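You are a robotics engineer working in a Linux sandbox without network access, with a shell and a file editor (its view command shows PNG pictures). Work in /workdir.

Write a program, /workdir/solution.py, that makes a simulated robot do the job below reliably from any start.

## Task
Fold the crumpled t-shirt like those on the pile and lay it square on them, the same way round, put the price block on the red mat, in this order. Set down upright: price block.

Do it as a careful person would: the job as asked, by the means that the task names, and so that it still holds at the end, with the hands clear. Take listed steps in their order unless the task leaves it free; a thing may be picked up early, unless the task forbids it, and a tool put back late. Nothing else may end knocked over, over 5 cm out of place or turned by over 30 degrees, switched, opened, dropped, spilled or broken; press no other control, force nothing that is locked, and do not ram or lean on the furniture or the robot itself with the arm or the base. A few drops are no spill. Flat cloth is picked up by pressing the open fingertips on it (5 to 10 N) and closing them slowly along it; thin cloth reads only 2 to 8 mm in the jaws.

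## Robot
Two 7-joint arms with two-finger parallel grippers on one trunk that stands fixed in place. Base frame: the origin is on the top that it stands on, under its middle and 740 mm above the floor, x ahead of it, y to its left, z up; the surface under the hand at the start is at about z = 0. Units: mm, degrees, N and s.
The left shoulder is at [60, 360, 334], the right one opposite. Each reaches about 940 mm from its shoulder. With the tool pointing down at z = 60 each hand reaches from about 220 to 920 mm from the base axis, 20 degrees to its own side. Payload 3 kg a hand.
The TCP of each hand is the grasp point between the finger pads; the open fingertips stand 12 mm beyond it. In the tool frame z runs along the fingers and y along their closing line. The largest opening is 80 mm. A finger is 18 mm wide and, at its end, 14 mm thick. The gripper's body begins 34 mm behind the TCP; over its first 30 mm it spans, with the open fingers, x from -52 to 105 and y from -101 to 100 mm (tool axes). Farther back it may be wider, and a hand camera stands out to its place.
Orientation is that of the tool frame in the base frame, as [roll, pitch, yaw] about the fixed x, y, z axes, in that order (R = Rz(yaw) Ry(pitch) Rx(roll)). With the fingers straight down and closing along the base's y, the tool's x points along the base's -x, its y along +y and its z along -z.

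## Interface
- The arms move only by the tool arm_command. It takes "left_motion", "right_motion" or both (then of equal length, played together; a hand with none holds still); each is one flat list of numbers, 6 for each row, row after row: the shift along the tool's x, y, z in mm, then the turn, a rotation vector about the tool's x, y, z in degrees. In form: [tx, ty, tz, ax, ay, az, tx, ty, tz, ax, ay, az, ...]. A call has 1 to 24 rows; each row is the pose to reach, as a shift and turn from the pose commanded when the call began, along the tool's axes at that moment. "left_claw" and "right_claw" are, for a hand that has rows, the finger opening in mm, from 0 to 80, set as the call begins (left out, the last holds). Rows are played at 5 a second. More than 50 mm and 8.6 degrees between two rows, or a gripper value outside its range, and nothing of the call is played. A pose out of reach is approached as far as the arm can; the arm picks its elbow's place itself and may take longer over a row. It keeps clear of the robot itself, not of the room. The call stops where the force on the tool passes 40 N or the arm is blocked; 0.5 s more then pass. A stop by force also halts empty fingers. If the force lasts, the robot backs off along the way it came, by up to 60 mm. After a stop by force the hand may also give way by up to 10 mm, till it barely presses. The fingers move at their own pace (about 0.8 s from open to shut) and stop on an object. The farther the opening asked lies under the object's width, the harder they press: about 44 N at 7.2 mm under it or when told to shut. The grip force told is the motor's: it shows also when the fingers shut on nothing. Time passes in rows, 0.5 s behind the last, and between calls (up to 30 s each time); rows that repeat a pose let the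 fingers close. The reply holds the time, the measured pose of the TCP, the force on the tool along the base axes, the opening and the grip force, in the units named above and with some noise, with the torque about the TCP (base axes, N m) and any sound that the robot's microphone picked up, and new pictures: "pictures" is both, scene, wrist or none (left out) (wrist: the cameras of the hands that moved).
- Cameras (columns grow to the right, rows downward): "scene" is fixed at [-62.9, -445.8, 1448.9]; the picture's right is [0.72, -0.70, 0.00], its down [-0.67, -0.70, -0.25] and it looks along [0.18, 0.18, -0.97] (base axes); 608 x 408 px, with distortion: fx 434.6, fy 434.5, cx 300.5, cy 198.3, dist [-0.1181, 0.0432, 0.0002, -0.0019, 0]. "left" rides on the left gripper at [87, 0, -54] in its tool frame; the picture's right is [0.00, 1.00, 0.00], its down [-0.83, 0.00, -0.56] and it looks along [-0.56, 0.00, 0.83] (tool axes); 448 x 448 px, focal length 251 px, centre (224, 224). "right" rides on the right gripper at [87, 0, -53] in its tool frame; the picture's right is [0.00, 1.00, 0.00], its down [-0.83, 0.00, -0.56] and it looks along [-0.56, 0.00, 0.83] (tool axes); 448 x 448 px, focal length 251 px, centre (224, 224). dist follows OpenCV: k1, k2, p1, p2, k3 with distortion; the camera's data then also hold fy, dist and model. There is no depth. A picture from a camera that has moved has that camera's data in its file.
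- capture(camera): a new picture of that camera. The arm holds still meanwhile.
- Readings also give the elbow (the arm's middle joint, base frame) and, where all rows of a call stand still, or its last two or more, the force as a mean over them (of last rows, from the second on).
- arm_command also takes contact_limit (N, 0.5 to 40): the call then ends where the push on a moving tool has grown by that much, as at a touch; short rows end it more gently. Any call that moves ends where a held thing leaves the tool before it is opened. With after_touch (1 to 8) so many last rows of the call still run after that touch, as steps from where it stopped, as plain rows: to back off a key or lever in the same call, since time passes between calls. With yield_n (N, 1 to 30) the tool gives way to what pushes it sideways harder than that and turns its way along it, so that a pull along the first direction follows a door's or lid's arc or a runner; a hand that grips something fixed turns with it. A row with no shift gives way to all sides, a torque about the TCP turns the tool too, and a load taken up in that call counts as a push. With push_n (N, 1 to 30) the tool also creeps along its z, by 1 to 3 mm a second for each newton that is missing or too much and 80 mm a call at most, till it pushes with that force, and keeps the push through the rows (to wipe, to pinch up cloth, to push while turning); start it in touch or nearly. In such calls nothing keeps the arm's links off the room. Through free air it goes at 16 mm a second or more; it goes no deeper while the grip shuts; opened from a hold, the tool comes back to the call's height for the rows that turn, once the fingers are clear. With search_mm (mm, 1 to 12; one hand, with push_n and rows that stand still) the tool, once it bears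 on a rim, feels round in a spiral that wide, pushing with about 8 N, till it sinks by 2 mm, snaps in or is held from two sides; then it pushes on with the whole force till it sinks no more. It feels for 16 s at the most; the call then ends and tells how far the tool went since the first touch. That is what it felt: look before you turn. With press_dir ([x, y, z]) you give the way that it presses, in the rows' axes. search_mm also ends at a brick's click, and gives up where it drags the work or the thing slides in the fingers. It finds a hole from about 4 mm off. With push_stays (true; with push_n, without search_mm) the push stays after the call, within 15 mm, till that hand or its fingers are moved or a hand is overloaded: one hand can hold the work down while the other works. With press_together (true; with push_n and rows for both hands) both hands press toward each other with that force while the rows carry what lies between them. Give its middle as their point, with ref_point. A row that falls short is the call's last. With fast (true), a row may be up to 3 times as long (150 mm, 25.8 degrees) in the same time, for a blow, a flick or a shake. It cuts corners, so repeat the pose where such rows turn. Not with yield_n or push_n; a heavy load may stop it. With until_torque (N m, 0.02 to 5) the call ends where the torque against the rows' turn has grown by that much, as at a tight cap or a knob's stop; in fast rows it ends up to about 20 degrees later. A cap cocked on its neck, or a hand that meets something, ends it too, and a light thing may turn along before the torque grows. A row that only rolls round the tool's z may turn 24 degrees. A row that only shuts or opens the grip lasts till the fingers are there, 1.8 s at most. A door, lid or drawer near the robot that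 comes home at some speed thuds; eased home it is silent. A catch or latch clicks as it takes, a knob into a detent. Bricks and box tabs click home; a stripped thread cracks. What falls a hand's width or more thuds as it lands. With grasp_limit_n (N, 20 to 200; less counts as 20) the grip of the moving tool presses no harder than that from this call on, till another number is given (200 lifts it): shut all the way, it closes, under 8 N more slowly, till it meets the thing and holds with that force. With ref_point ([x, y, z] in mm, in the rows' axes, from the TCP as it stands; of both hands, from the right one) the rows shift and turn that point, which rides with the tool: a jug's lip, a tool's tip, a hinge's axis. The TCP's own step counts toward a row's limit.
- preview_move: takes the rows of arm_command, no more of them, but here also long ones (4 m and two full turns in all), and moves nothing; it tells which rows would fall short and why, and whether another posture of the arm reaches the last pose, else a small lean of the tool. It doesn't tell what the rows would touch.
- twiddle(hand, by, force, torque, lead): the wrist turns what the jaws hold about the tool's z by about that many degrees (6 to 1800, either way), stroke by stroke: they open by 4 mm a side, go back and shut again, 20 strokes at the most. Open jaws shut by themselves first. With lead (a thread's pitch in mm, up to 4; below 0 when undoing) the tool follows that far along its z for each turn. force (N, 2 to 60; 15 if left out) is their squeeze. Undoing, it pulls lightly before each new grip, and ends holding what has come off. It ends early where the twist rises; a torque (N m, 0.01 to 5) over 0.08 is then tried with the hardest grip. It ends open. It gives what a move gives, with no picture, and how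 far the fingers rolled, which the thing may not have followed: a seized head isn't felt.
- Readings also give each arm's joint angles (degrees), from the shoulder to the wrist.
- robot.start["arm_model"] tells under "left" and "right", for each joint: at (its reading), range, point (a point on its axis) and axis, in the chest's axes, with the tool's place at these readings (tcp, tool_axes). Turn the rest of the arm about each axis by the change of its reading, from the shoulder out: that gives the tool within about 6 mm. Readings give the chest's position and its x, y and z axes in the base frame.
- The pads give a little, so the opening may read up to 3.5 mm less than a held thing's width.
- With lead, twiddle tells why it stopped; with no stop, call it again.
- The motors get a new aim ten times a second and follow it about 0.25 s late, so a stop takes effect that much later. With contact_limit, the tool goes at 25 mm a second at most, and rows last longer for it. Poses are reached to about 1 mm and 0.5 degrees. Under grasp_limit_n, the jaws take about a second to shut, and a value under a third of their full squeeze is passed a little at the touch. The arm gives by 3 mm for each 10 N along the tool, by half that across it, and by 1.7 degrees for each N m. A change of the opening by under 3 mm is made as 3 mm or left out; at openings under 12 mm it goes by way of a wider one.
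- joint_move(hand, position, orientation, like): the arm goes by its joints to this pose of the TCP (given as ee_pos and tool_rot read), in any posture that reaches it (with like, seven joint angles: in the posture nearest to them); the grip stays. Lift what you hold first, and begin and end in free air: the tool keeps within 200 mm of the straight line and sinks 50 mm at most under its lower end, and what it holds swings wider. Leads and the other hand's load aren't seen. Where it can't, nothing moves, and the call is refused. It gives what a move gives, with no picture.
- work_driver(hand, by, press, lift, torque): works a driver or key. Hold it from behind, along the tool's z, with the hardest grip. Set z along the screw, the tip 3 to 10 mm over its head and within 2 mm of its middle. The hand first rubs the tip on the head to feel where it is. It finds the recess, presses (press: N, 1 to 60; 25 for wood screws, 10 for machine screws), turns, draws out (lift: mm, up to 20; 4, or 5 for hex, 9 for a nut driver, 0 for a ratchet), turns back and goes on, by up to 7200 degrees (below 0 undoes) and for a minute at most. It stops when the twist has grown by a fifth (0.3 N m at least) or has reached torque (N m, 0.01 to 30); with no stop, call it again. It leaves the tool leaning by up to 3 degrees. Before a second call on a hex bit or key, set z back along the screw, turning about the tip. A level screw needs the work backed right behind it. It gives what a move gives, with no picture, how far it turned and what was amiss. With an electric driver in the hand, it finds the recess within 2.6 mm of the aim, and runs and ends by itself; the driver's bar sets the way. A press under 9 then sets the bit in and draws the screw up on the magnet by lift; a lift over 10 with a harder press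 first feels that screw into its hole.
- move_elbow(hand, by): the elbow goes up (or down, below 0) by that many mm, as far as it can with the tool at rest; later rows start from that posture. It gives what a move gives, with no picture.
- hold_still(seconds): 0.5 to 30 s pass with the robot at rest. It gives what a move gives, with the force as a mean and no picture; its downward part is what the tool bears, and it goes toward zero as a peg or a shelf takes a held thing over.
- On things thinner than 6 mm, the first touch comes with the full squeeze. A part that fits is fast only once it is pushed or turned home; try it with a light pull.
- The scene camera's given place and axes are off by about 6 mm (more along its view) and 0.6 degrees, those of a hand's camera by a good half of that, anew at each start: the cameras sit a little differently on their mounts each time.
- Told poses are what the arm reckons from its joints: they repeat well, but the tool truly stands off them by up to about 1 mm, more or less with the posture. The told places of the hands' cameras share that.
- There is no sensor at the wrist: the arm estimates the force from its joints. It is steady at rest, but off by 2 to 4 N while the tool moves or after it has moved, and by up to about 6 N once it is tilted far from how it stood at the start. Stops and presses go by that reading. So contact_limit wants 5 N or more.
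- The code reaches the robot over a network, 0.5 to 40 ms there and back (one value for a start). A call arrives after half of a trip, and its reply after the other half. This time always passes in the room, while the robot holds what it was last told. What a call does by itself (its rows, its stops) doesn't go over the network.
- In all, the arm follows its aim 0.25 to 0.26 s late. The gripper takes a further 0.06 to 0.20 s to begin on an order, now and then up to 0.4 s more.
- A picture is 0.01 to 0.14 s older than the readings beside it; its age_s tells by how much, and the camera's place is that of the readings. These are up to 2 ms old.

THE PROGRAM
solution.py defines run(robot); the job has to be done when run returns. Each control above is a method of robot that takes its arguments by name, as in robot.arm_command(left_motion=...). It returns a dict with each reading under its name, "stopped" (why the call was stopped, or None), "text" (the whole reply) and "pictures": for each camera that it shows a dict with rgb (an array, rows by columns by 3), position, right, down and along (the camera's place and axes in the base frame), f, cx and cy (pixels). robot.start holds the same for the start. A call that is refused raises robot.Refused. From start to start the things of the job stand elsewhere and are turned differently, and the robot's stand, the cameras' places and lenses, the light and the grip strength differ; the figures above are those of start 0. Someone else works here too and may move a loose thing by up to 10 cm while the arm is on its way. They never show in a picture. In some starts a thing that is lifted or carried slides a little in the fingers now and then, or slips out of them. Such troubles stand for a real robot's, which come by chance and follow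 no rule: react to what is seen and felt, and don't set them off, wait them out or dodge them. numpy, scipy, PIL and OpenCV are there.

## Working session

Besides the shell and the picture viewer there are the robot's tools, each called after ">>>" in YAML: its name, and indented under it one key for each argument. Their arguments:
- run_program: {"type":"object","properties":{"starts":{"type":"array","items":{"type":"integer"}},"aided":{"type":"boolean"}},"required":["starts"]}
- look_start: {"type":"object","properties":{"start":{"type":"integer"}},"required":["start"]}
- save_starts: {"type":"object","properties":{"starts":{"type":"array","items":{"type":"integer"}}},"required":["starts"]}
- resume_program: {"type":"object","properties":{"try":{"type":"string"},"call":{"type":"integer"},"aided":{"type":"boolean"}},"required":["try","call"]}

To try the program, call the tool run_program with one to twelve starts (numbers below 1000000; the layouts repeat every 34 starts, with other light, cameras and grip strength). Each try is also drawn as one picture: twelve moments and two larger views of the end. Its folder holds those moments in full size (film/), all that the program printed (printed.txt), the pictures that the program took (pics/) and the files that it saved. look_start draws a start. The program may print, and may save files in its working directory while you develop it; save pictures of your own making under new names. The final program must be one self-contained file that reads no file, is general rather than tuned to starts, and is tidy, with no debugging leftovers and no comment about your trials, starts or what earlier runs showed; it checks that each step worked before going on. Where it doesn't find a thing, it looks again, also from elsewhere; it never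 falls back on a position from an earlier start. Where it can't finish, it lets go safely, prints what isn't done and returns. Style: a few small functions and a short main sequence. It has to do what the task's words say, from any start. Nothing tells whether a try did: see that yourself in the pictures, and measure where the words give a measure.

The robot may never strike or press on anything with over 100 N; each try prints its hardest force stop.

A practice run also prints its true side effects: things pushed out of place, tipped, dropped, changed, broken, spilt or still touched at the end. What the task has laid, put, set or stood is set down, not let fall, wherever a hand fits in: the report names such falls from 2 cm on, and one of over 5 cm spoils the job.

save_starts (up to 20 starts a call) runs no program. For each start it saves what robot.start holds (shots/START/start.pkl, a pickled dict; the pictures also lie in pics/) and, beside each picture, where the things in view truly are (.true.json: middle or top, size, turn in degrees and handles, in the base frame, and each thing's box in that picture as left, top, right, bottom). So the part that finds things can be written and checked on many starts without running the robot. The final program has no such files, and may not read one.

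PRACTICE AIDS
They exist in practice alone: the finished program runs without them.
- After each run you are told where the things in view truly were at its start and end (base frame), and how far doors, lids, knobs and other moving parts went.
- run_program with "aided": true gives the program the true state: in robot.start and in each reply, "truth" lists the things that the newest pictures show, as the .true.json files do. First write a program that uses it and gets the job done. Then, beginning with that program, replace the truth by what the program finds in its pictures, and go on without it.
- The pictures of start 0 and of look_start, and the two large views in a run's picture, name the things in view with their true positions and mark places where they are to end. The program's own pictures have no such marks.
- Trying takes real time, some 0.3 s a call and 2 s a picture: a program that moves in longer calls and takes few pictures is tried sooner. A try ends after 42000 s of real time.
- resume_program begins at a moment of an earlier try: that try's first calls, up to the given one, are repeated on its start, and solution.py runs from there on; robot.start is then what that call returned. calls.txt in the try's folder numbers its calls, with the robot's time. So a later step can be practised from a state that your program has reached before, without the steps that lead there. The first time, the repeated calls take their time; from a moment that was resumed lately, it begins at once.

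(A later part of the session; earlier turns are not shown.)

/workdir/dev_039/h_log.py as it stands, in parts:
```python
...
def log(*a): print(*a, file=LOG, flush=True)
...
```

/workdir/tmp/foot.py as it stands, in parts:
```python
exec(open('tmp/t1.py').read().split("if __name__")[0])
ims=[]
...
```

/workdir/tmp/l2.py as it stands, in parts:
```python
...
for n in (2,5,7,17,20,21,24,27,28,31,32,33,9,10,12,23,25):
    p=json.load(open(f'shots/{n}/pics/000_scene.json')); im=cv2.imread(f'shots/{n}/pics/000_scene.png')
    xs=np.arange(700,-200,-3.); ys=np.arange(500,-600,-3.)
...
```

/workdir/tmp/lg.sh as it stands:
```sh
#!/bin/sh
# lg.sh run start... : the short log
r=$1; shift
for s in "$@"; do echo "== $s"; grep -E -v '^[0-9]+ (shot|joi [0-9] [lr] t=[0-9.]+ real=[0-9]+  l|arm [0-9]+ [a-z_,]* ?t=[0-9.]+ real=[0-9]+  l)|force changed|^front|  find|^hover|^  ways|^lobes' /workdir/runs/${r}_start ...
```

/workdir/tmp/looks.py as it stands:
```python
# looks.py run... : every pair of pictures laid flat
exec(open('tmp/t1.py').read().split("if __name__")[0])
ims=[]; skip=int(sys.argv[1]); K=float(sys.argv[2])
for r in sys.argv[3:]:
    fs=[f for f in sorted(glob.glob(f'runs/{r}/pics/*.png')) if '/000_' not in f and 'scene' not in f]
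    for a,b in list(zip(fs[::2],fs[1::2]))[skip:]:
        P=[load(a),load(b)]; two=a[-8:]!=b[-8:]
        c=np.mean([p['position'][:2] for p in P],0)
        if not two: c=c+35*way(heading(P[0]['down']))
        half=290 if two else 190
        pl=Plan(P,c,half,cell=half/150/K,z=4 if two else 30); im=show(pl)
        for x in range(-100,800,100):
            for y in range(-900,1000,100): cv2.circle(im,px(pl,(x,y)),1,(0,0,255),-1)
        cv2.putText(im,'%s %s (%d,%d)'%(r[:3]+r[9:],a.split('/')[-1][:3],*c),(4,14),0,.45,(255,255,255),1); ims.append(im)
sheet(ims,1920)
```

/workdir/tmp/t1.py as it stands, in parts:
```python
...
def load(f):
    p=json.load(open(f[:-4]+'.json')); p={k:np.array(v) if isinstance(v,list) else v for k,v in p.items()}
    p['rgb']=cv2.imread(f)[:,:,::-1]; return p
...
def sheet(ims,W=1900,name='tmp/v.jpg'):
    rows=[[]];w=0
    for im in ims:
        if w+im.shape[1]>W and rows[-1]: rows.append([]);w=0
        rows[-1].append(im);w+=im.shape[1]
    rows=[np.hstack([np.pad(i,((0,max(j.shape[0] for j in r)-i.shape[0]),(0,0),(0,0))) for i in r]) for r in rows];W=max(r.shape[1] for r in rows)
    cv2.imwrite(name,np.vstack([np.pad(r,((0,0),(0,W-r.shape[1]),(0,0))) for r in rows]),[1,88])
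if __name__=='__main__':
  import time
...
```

```bash
cd /workdir; W=260 sh tmp/lg.sh 042 5 33 6 27 | head -90
```

```text
== 5
folded [158. 598.] -157.4 225x185 top 36
site 469.0 [201. 26.] [58. 0.] 0.0 [[391.0, 747.0]] 
hem [254. -26.] 2.0 317 0.978
 ['left hand out of reach, approached as far as the arm can: row 5 (row 5: joint 4 at its end (1 is at the shoulder); short by 11.0 mm and 0.0 degrees)']
 ["left hand out of reach, approached as far as the arm can: row 1 (row 1: the arm would meet the robot's body; short by 7.0 mm and 0.0 degrees)", 'right hand out of reach, approached as far as the arm can: row 1 (row 1: joint 4 at its end (1 is at the shoulde
flat [56. 2.] -0.5 323 0.976 443.0
 grip 42 135 86
 grip 326 226 86
58 joint_move REFUSED right [124. 193. 121.] [ 80. 21. 0. 125. 0. 36. -100.] it found no way there; nothing moved
60 joint_move REFUSED right [124. 193. 121.] [ 80. 21. 0. 125. 0. 36. -100.] it found no way there; nothing moved
63 preview right hand would fall short: row 1, 2, 3, 4, 5, 6, 7, 8 (row 1: the arm would meet the robot's body; short by 107.0 mm and 5.0 degrees; another posture of the arm reaches the last pose)
66 preview right hand would fall short: row 1, 2, 3, 4, 5, 6, 7, 8 (row 1: the arm would meet the robot's body; short by 107.0 mm and 5.0 degrees; another posture of the arm reaches the last pose)
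68 preview right hand would fall short: row 1, 2, 3, 4, 5, 6, 7, 8 (row 1: the arm would meet the robot's body; short by 107.0 mm and 5.0 degrees; another posture of the arm reaches the last pose)
71 preview right hand would fall short: row 1, 2, 3, 4, 5, 6, 7, 8 (row 1: the arm would meet the robot's body; short by 107.0 mm and 6.0 degrees; another posture of the arm reaches the last pose)
FAILED fold_side the arms cannot reach there
74 joint_move REFUSED left [330. 640. 480.] [ -40. -37. 0. 135. 0. 72. -130.] it found no way there; nothing moved
NOT DONE fold_side
 grip 42 135 86
 grip 326 226 86
80 joint_move REFUSED right [124. 193. 121.] [ 80. 21. 0. 125. 0. 36. -100.] it found no way there; nothing moved
82 joint_move REFUSED right [124. 193. 121.] [ 80. 21. 0. 125. 0. 36. -100.] it found no way there; nothing moved
85 preview right hand would fall short: row 1, 2, 3, 4, 5, 6, 7, 8 (row 1: the arm would meet the robot's body; short by 107.0 mm and 5.0 degrees; another posture of the arm reaches the last pose)
88 preview right hand would fall short: row 1, 2, 3, 4, 5, 6, 7, 8 (row 1: the arm would meet the robot's body; short by 107.0 mm and 5.0 degrees; another posture of the arm reaches the last pose)
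90 preview right hand would fall short: row 1, 2, 3, 4, 5, 6, 7, 8 (row 1: the arm would meet the robot's body; short by 107.0 mm and 5.0 degrees; another posture of the arm reaches the last pose)
93 preview right hand would fall short: row 1, 2, 3, 4, 5, 6, 7, 8 (row 1: the arm would meet the robot's body; short by 107.0 mm and 6.0 degrees; another posture of the arm reaches the last pose)
FAILED fold_side the arms cannot reach there
96 joint_move REFUSED left [330. 640. 480.] [ -40. -37. 0. 135. 0. 72. -130.] it found no way there; nothing moved
NOT DONE fold_side
 grip 42 135 86
 grip 326 226 86
102 joint_move REFUSED right [124. 193. 121.] [ 80. 21. 0. 125. 0. 36. -100.] it found no way there; nothing moved
104 joint_move REFUSED right [124. 193. 121.] [ 80. 21. 0. 125. 0. 36. -100.] it found no way there; nothing moved
107 preview right hand would fall short: row 1, 2, 3, 4, 5, 6, 7, 8 (row 1: the arm would meet the robot's body; short by 107.0 mm and 5.0 degrees; another posture of the arm reaches the last pose)
110 preview right hand would fall short: row 1, 2, 3, 4, 5, 6, 7, 8 (row 1: the arm would meet the robot's body; short by 107.0 mm and 5.0 degrees; another posture of the arm reaches the last pose)
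112 preview right hand would fall short: row 1, 2, 3, 4, 5, 6, 7, 8 (row 1: the arm would meet the robot's body; short by 107.0 mm and 5.0 degrees; another posture of the arm reaches the last pose)
115 preview right hand would fall short: row 1, 2, 3, 4, 5, 6, 7, 8 (row 1: the arm would meet the robot's body; short by 107.0 mm and 5.0 degrees; another posture of the arm reaches the last pose)
FAILED fold_side the arms cannot reach there
118 joint_move REFUSED left [330. 640. 480.] [ -40. -37. 0. 135. 0. 72. -130.] it found no way there; nothing moved
NOT DONE fold_side
 grip 42 135 86
 grip 326 226 86
124 joint_move REFUSED right [124. 193. 121.] [ 80. 21. 0. 125. 0. 36. -100.] it found no way there; nothing moved
126 joint_move REFUSED right [124. 193. 121.] [ 80. 21. 0. 125. 0. 36. -100.] it found no way there; nothing moved
129 preview right hand would fall short: row 1, 2, 3, 4, 5, 6, 7, 8 (row 1: the arm would meet the robot's body; short by 106.0 mm and 5.0 degrees; another posture of the arm reaches the last pose)
132 preview right hand would fall short: row 1, 2, 3, 4, 5, 6, 7, 8 (row 1: the arm would meet the robot's body; short by 107.0 mm and 5.0 degrees; another posture of the arm reaches the last pose)
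134 preview right hand would fall short: row 1, 2, 3, 4, 5, 6, 7, 8 (row 1: the arm would meet the robot's body; short by 107.0 mm and 5.0 degrees; another posture of the arm reaches the last pose)
137 preview right hand would fall short: row 1, 2, 3, 4, 5, 6, 7, 8 (row 1: the arm would meet the robot's body; short by 107.0 mm and 6.0 degrees; another posture of the arm reaches the last pose)
FAILED fold_side the arms cannot reach there
140 joint_move REFUSED left [330. 640. 480.] [ -40. -37. 0. 135. 0. 72. -130.] it found no way there; nothing moved
NOT DONE fold_side
== 33
folded [206. 547.] -159.0 224x185 top 36
site 519.0 [303. 64.] [58. 0.] 0.0 [[329.0, 749.0]] 
hem [229. -13.] 1.0 314 0.979
 ['left hand out of reach, approached as far as the arm can: row 1 (row 1: joint 1, 4 at its end (1 is at the shoulder); short by 4.0 mm and 0.0 degrees)']
flat [61. -1.] 1.0 316 0.986 436.0
 grip 42 133 85
 grip 332 164 85
60 preview right hand would fall short: row 1, 2, 3, 4, 5, 6, 7 (row 1: the arm would meet the robot's body; short by 108.0 mm and 4.0 degrees; another posture of the arm reaches the last pose)
62 preview right hand would fall short: row 1, 2, 3, 4, 5, 6, 7 (row 1: the arm would meet the robot's body; short by 108.0 mm and 5.0 degrees; another posture of the arm reaches the last pose)
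64 preview right hand would fall short: row 1, 2, 3, 4, 5, 6, 7 (row 1: the arm would meet the robot's body; short by 108.0 mm and 6.0 degrees; another posture of the arm reaches the last pose)
66 preview right hand would fall short: row 1, 2, 3, 4 (row 1: the arm would meet the robot's body; short by 109.0 mm and 6.0 degrees; another posture of the arm reaches the last pose)
FAILED fold_side the arms cannot reach there
69 joint_move REFUSED left [330. 640. 480.] [ -40. -37. 0. 135. 0. 72. -130.] it found no way there; nothing moved
70 joint_move REFUSED left [330. 640. 480.] [ -40. -37. 0. 135. 0. 72. -130.] it found no way there; nothing moved
NOT DONE fold_side
 grip 42 133 85
 grip 332 164 85
78 preview right hand would fall short: row 1, 2, 3, 4, 5, 6, 7 (row 1: the arm would meet the robot's body; short by 108.0 mm and 4.0 degrees; another posture of the arm reaches the last pose)
80 preview right hand would fall short: row 1, 2, 3, 4, 5, 6, 7 (row 1: the arm would meet the robot's body; short by 108.0 mm and 4.0 degrees; another posture of the arm reaches the last pose)
82 preview right hand would fall short: row 1, 2, 3, 4, 5, 6, 7 (row 1: the arm would meet the robot's body; short by 108.0 mm and 6.0 degrees; another posture of the arm reaches the last pose)
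84 preview right hand would fall short: row 1, 2, 3, 4, 5, 6, 7 (row 1: the arm would meet the robot's body; short by 108.0 mm and 6.0 degrees; another posture of the arm reaches the last pose)
FAILED fold_side the arms cannot reach there
87 joint_move REFUSED left [330. 640. 480.] [ -40. -37. 0. 135. 0. 72. -130.] it found no way there; nothing moved
88 joint_move REFUSED left [330. 640. 480.] [ -40. -37. 0. 135. 0. 72. -130.] it found no way there; nothing moved
NOT DONE fold_side
 grip 42 133 85
 grip 332 164 85
96 preview right hand would fall short: row 1, 2, 3, 4, 5, 6, 7 (row 1: the arm would meet the robot's body; short by 108.0 mm and 4.0 degrees; another posture of the arm reaches the last pose)
98 preview right hand would fall short: row 1, 2, 3, 4, 5, 6, 7 (row 1: the arm would meet the robot's body; short by 108.0 mm and 4.0 degrees; another posture of the arm reaches the last pose)
100 preview right hand would fall short: row 1, 2, 3, 4, 5, 6, 7 (row 1: the arm would meet the robot's body; short by 108.0 mm and 6.0 degrees; another posture of the arm reaches the last pose)
102 preview right hand would fall short: row 1, 2, 3, 4, 5, 6, 7 (row 1: the arm would meet the robot's body; short by 108.0 mm and 6.0 degrees; another posture of the arm reaches the last pose)
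FAILED fold_side the arms cannot reach there
105 joint_move REFUSED left [330. 640. 480.] [ -40. -37. 0. 135. 0. 72. -130.] it found no way there; nothing moved
106 joint_move REFUSED left [330. 640. 480.] [ -40. -37. 0. 135. 0. 72. -130.] it found no way there; nothing moved
NOT DONE fold_side
 grip 42 133 85
 grip 332 164 85
114 preview right hand would fall short: row 1, 2, 3, 4, 5, 6, 7 (row 1: the arm would meet the robot's body; short by 108.0 mm and 4.0 degrees; another posture of the arm reaches the last pose)
```

```bash
cd /workdir; cat > tmp/lg.sh <<'E'
#!/bin/sh
# lg.sh run start... : the short log, up to the second failure
r=$1; shift
for s in "$@"; do echo "== $s"; grep -E -v '^[0-9]+ (shot|joi [0-9] [lr] t=[0-9.]+ real=[0-9]+  l|arm [0-9]+ [a-z_,]* ?t=[0-9.]+ real=[0-9]+  l)|force changed|^front|  find|^hover|^  ways|^lobes' /workdir/runs/${r}_start$s/log.txt | sed -E 's/  */ /g;s/ real=[0-9]*//;s/\{.left.*//;s/ hand would fall short://;s/ hand out of reach, approached as far as the arm can:/ SHORT/g;s/ \(1 is at the shoulder\)//g;s/the arm would meet/meets/g;s/another posture.*//;s/it found no way there; nothing moved/noway/' | awk -v n=${N:-1} '{print} /^NOT DONE/{k++; if(k>=n) exit}' | cut -c1-${W:-170}; done
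E
sed -n '/^  grip 42/,/^FAILED/p' runs/042_start33/log.txt | head -12 | sed 's/ real=[0-9]*//' | cut -c1-170; sh tmp/lg.sh 042 6 27; cat runs/042_start33/pics/0*_left.json | head -0; python3 - <<'E'
import pickle
s=pickle.load(open('/workdir/shots/33/start.pkl','rb')); print(s.keys()); print(s['arm_model']['right'] if 'arm_model' in s else '')
E
```

```text
  grip 42 133 85
  grip 332 164 85
  ways [(('r', (-90, -90)), 59, 6), (('r', (-90, 90)), 60, 4), (('r', (90, 90)), 61, 4)]
57 joi 0 l t=107.2  l(331 640 480) F0 o79.7 j-37,0,135,-11 r(258 -149 400) F0 o79.9 j-45,2,147,-3
58 joi 0 r t=109.9  l(331 640 480) F0 o79.7 j-37,0,135,-11 r(127 192 120) F1 o79.9 j21,9,124,10
59 joi 0 l t=113.0  l(389 187 121) F0 o79.7 j0,13,153,9 r(127 192 120) F1 o79.9 j21,9,124,10
60 preview right hand would fall short: row 1, 2, 3, 4, 5, 6, 7 (row 1: the arm would meet the robot's body; short by 108.0 mm and 4.0 degrees; another posture of the arm
61 joi 0 l t=118.1  l(390 187 121) F-1 o79.7 j0,12,153,9 r(127 192 120) F1 o79.9 j21,9,124,10
62 preview right hand would fall short: row 1, 2, 3, 4, 5, 6, 7 (row 1: the arm would meet the robot's body; short by 108.0 mm and 5.0 degrees; another posture of the arm
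63 joi 0 r t=123.2  l(390 187 121) F-1 o79.7 j0,12,153,9 r(128 192 121) F1 o79.9 j20,4,125,11
64 preview right hand would fall short: row 1, 2, 3, 4, 5, 6, 7 (row 1: the arm would meet the robot's body; short by 108.0 mm and 6.0 degrees; another posture of the arm
65 joi 0 l t=128.3  l(390 187 121) F0 o79.7 j0,13,153,9 r(128 192 121) F0 o79.9 j20,4,125,11
== 6
folded [ 242. -488.] 4.9 224x189 top 34
site 681.0 [211. -64.] [595. 0.] 180.0 [[96.0, -703.0]] 
hem [436. 37.] 185.0 314 0.974
flat [591. -1.] 181.0 318 0.985 437.0
 grip 42 135 88
 grip 296 173 88
 grip 42 -100 -53
 grip 320 -151 -53
strip [593. -3.] 181.5 189 0.968 435.0 423 38 77
strip [593. -3.] 181.5 189 0.968 435.0 424 38 -67
folded [ 242. -488.] 4.9 222x190 top 34
folded [496. -7.] 1.5 218x188 top 26
stage [ 495. -213.] 4.9 (np.float64(-137.5), 19, -48)
folded [ 491. -210.] 4.1 219x189 top 24
draw -136 374 90 64
folded [ 235. -480.] 8.1 220x195 top 63
block ways [(38, (2, 38, 165, 0)), (42, (2, 30, 165, -14)), (44, (2, 38, 165, -14))]
on mat [1. 0.]
== 27
folded [129. 638.] -168.7 224x184 top 36
site 419.0 [167. 57.] [58. 0.] 0.0 [[343.0, 818.0]] 
dict_keys(['stopped', 'text', 'time_s', 'left_ee_pos', 'left_tool_rot', 'left_contact_force', 'left_torque', 'left_opening', 'left_gripper_force', 'left_joint angles', 'left_elbow', 'right_ee_pos', 'right_tool_rot', 'right_contact_force', 'right_torque', 'right_opening', 'right_gripper_force', 'right_joint angles', 'right_elbow', 'chest position', 'chest axes', 'pictures', 'arm_model'])
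{'at': [34.81, 15.04, 4.43, 94.59, -1.22, 70.4, 39.53], 'range': [[-164.0, 164.0], [-99.0, 99.0], [-164.0, 164.0], [6.0, 174.0], [-164.0, 164.0], [-33.0, 179.0], [-209.0, 119.0]], 'point': [[60.0, -360.0, 0.0], [60.0, -360.0, 0.0], [127.3, -313.2, 305.2], [188.9, -262.6, 283.9], [490.5, -16.2, 232.9], [490.5, -16.2, 232.9], [558.4, 39.8, 125.9]], 'axis': [[0.0, 0.0, 1.0], [-0.5709, 0.821, 0.0], [0.2131, 0.1482, 0.9657], [-0.6305, 0.7759, 0.0201], [0.7269, 0.5993, -0.3352], [-0.6361, 0.7716, 0.0001], [0.0001, 0.0002, -1.0]], 'slides': [False, False, False, False, False, False, False], 'tcp': [558.4, 39.8, 25.9], 'tool_axes': [[-1.0, 0.0005, -0.0001], [0.0005, 1.0, 0.0002], [0.0001, 0.0002, -1.0]]}
```

View /workdir/runs/042_start33/film.png

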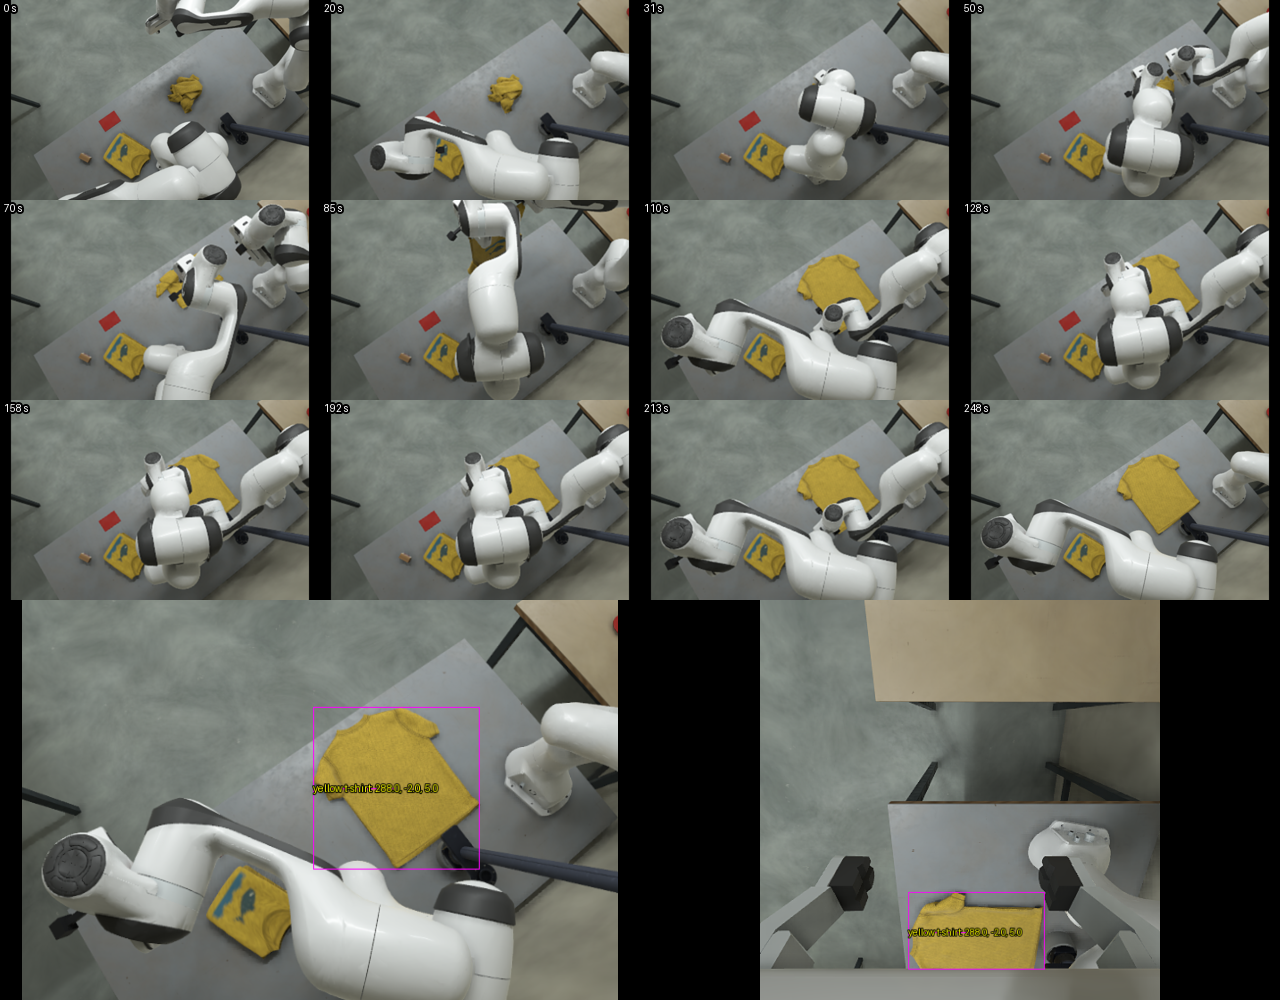

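```bash
cd /workdir; ls runs/042_start6/pics | grep png | tail -14 | tr '\n' ' '; grep -E '^[0-9]+ arm' runs/042_start27/log.txt | sed 's/ real=[0-9]*//;s/ j[-0-9,]*//g' | cut -c1-150 | tail -9; python3 tmp/looks.py 4 1.05 042_start6 042_start27 042_start5 042_start32
```

```text
130_right.png 132_right.png 141_right.png 144_right.png 154_right.png 156_right.png 159_left.png 160_right.png 163_left.png 164_right.png 167_right.png 170_right.png 174_right.png 183_right.png 25 arm 5  t=41.0  l(273 4 140) F1 o80.0 r(330 -640 480) F2 o80.0
33 arm 10  t=53.9  l(306 109 15) F1 o60.0 r(283 -110 16) F3 o60.0
34 arm 3  t=55.9  l(306 109 15) F1 o2.7 r(283 -110 16) F6 o3.0
35 arm 14  t=59.4  l(219 234 330) F0 o2.7 r(220 -236 327) F0 o2.9
36 arm 6 contact_limit t=61.2  l(220 253 330) F-1 o2.7 r(220 -253 330) F0 o2.9
37 arm 12  t=64.1  l(410 213 60) F1 o2.7 r(409 -212 60) F2 o2.9
38 arm 5  t=66.5  l(410 213 85) F1 o59.7 r(409 -212 85) F-1 o59.3
39 arm 5  t=68.0  l(410 213 166) F1 o79.6 r(410 -212 165) F-1 o80.0
44 arm 1  t=72.8  l(258 149 400) F0 o79.6 r(258 -150 400) F-3 o80.0
```

View /workdir/tmp/v.jpg

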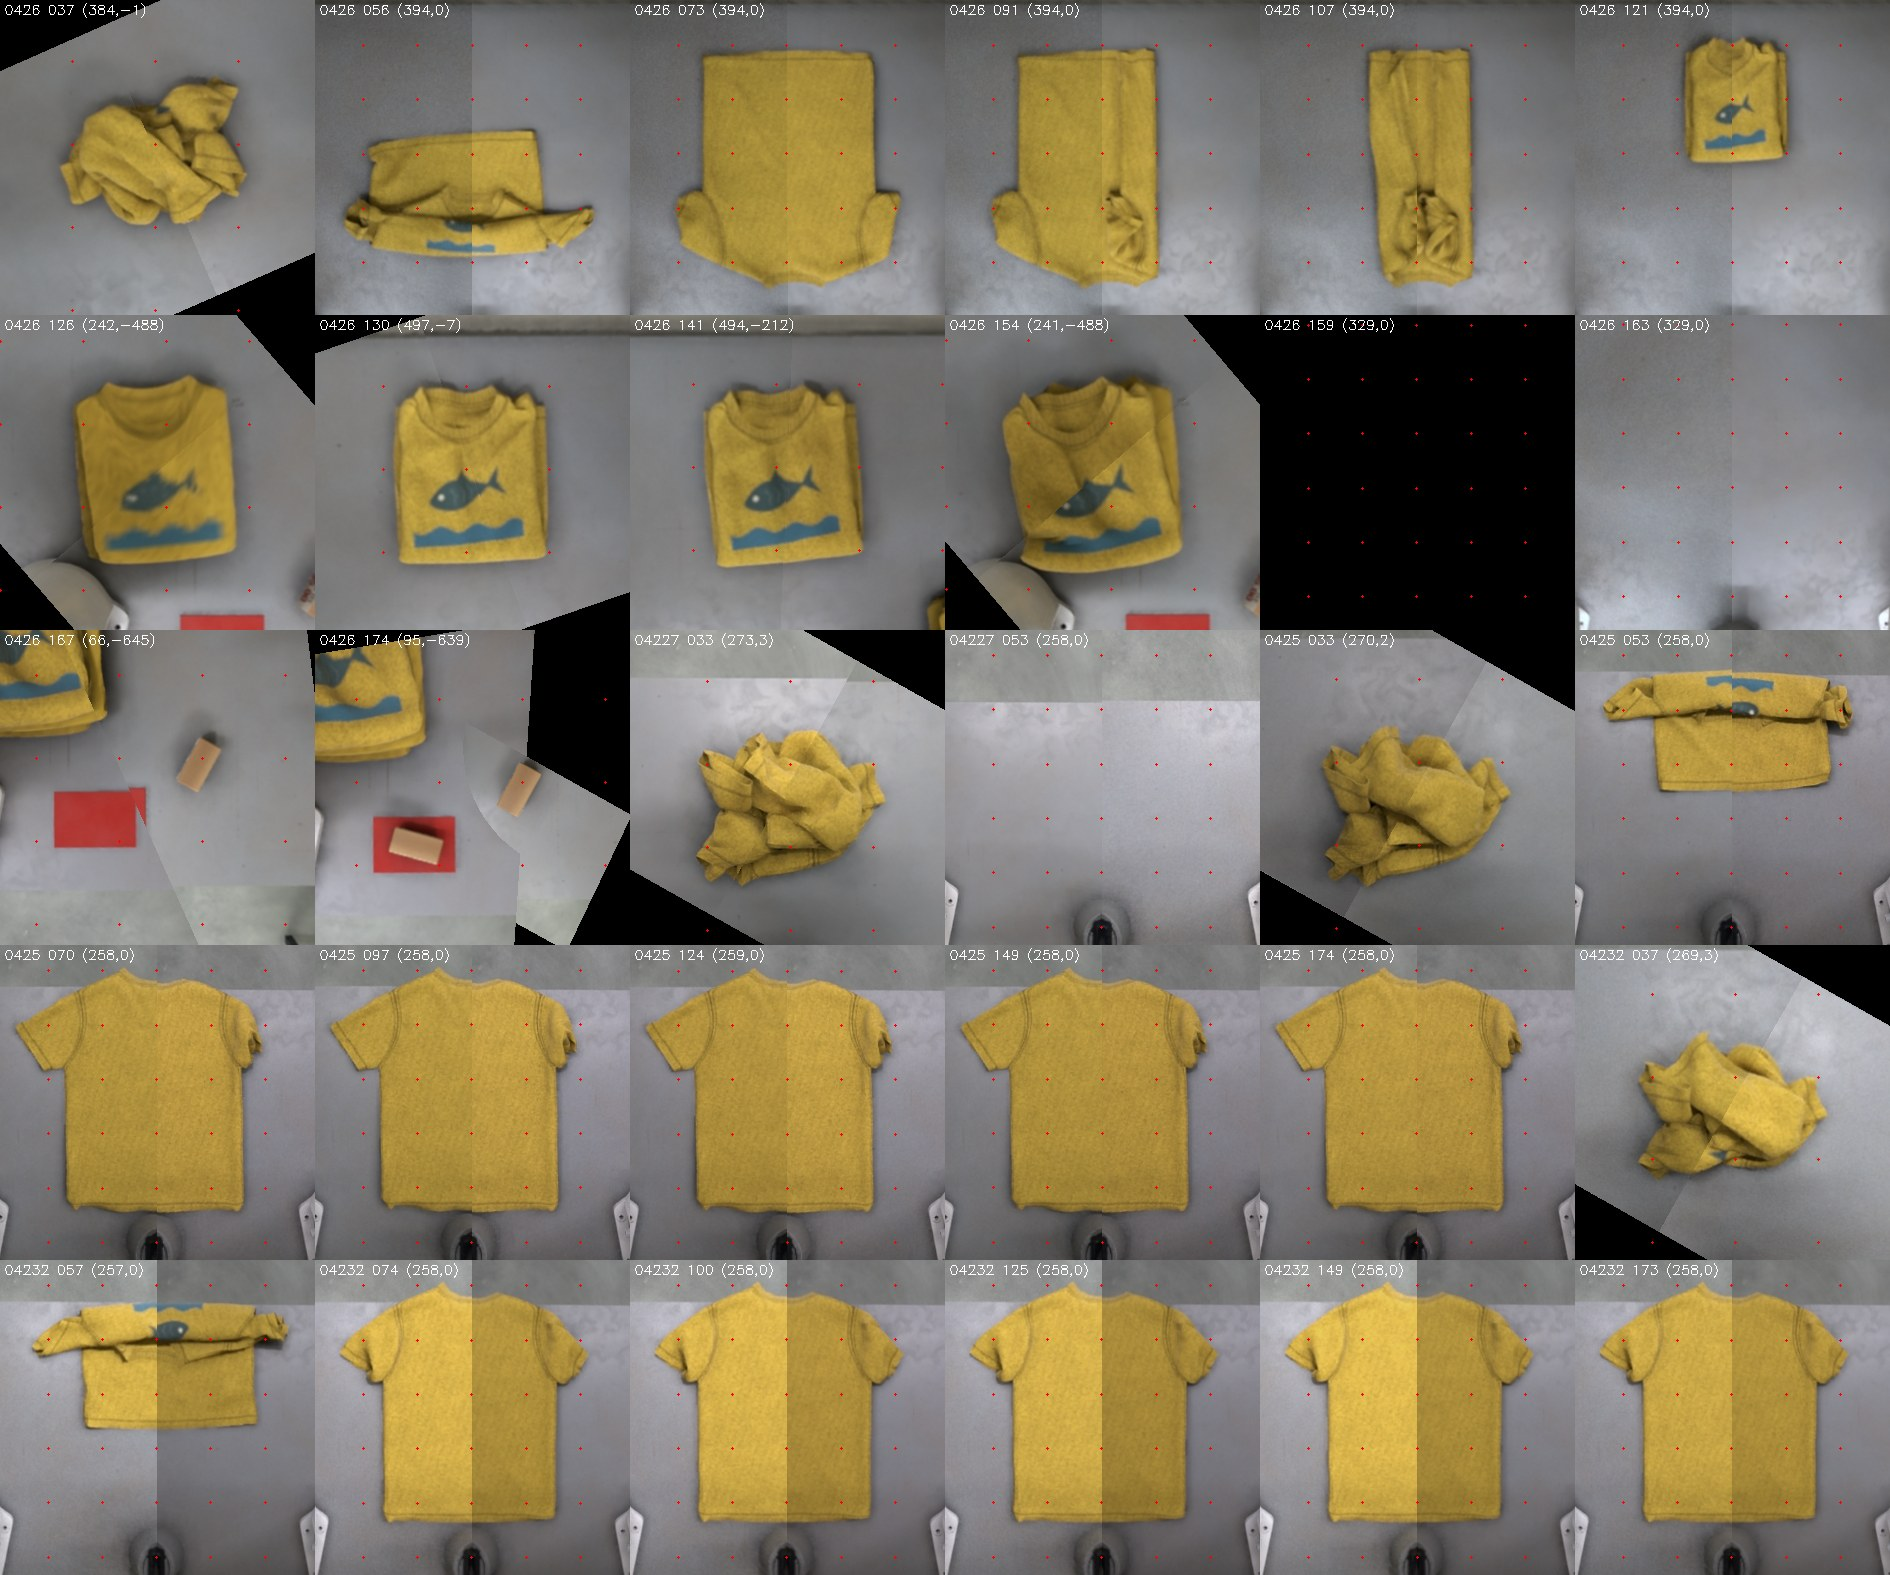

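```bash
cd /workdir; cat > tmp/sc.py <<'E'
exec(open('tmp/t1.py').read().split("if __name__")[0])
ims=[]
for n in sys.argv[1:]:
    p=load(f'shots/{n}/pics/000_scene.png'); c=3.3
    X,Y=np.meshgrid(np.arange(750,-450,-c),np.arange(1050,-1000,-c),indexing='ij')
    R=np.array([p['right'],p['down'],p['along']]); P=np.dstack([X,Y,0*X]).reshape(-1,3)
    K=np.array([[p['f'],0,p['cx']],[0,p.get('fy',p['f']),p['cy']],[0,0,1]],float)
    uv=cv2.projectPoints((P-p['position'])@R.T,np.zeros(3),np.zeros(3),K,np.array(p['dist'],float))[0].reshape(*X.shape,2).astype(np.float32)
    im=cv2.remap(np.ascontiguousarray(p['rgb'][:,:,::-1]),uv[...,0],uv[...,1],cv2.INTER_LINEAR)
    for x in range(-400,800,100):
        for y in range(-900,1100,100): cv2.circle(im,(int((1050-y)/c),int((750-x)/c)),1+(x==0 or y==0),(0,0,255),-1)
    cv2.putText(im,n,(4,16),0,.6,(255,255,255),2); ims.append(im)
sheet(ims,1900)
E
python3 tmp/sc.py 9 10 12 23 25 20 27 24 2
```

```text
(no output)
```

View /workdir/tmp/v.jpg

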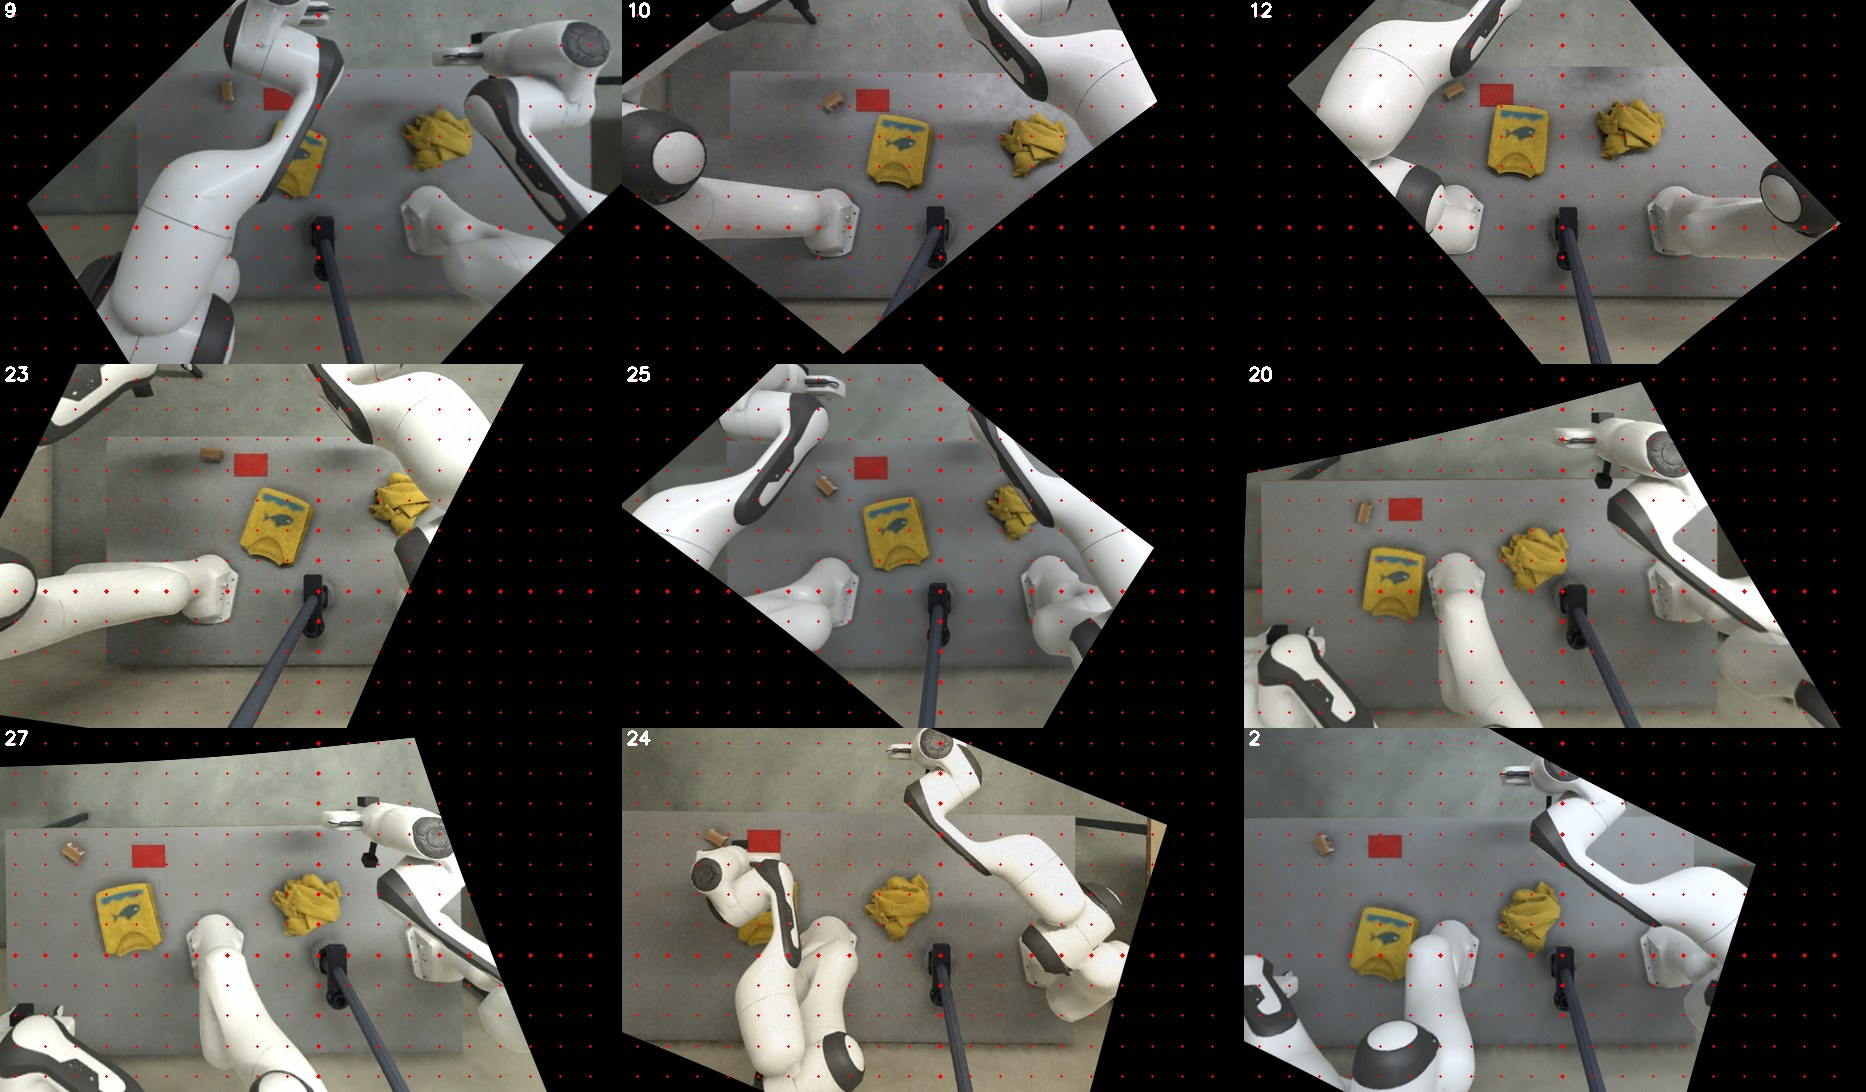

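```bash
cd /workdir; N=9 sh tmp/lg.sh 039 2 7 | grep -E 'grip|==|NOT|strip|flat' | tr '\n' ';' | cut -c1-900; python3 tmp/looks.py 6 1.05 039_start2 039_start7
```

```text
== 2;flat [53. 11.] -2.5 329 0.983 443.0; grip 100 139 85; grip 338 229 85; grip 98 -105 -47; grip 318 -147 -47;NOT DONE fold_side; grip 324 -124 -47;strip [53. 16.] -4.0 188 0.97 434.0 430 42 73;strip [53. 16.] -4.0 188 0.97 434.0 415 38 -62;== 7;flat [56. 2.] 0.5 323 0.985 444.0; grip 98 136 85; grip 318 174 85; grip 91 -104 -48; grip 317 -154 -48;NOT DONE fold_side; grip 311 -130 -48;strip [55. 2.] -0.5 184 0.952 438.0 429 40 61;strip [55. 2.] -0.5 184 0.952 438.0 422 38 -55;NOT DONE fold_half;strip [55. 3.] -0.5 184 0.951 438.0 429 40 61;strip [55. 3.] -0.5 184 0.951 438.0 422 38 -55;NOT DONE fold_half;strip [55. 3.] -1.0 183 0.953 438.0 429 40 64;strip [55. 3.] -1.0 183 0.953 438.0 423 38 -52;NOT DONE fold_half;strip [55. 2.] -0.5 184 0.952 438.0 429 40 61;strip [55. 2.] -0.5 184 0.952 438.0 422 38 -55;NOT DONE fold_half;
```

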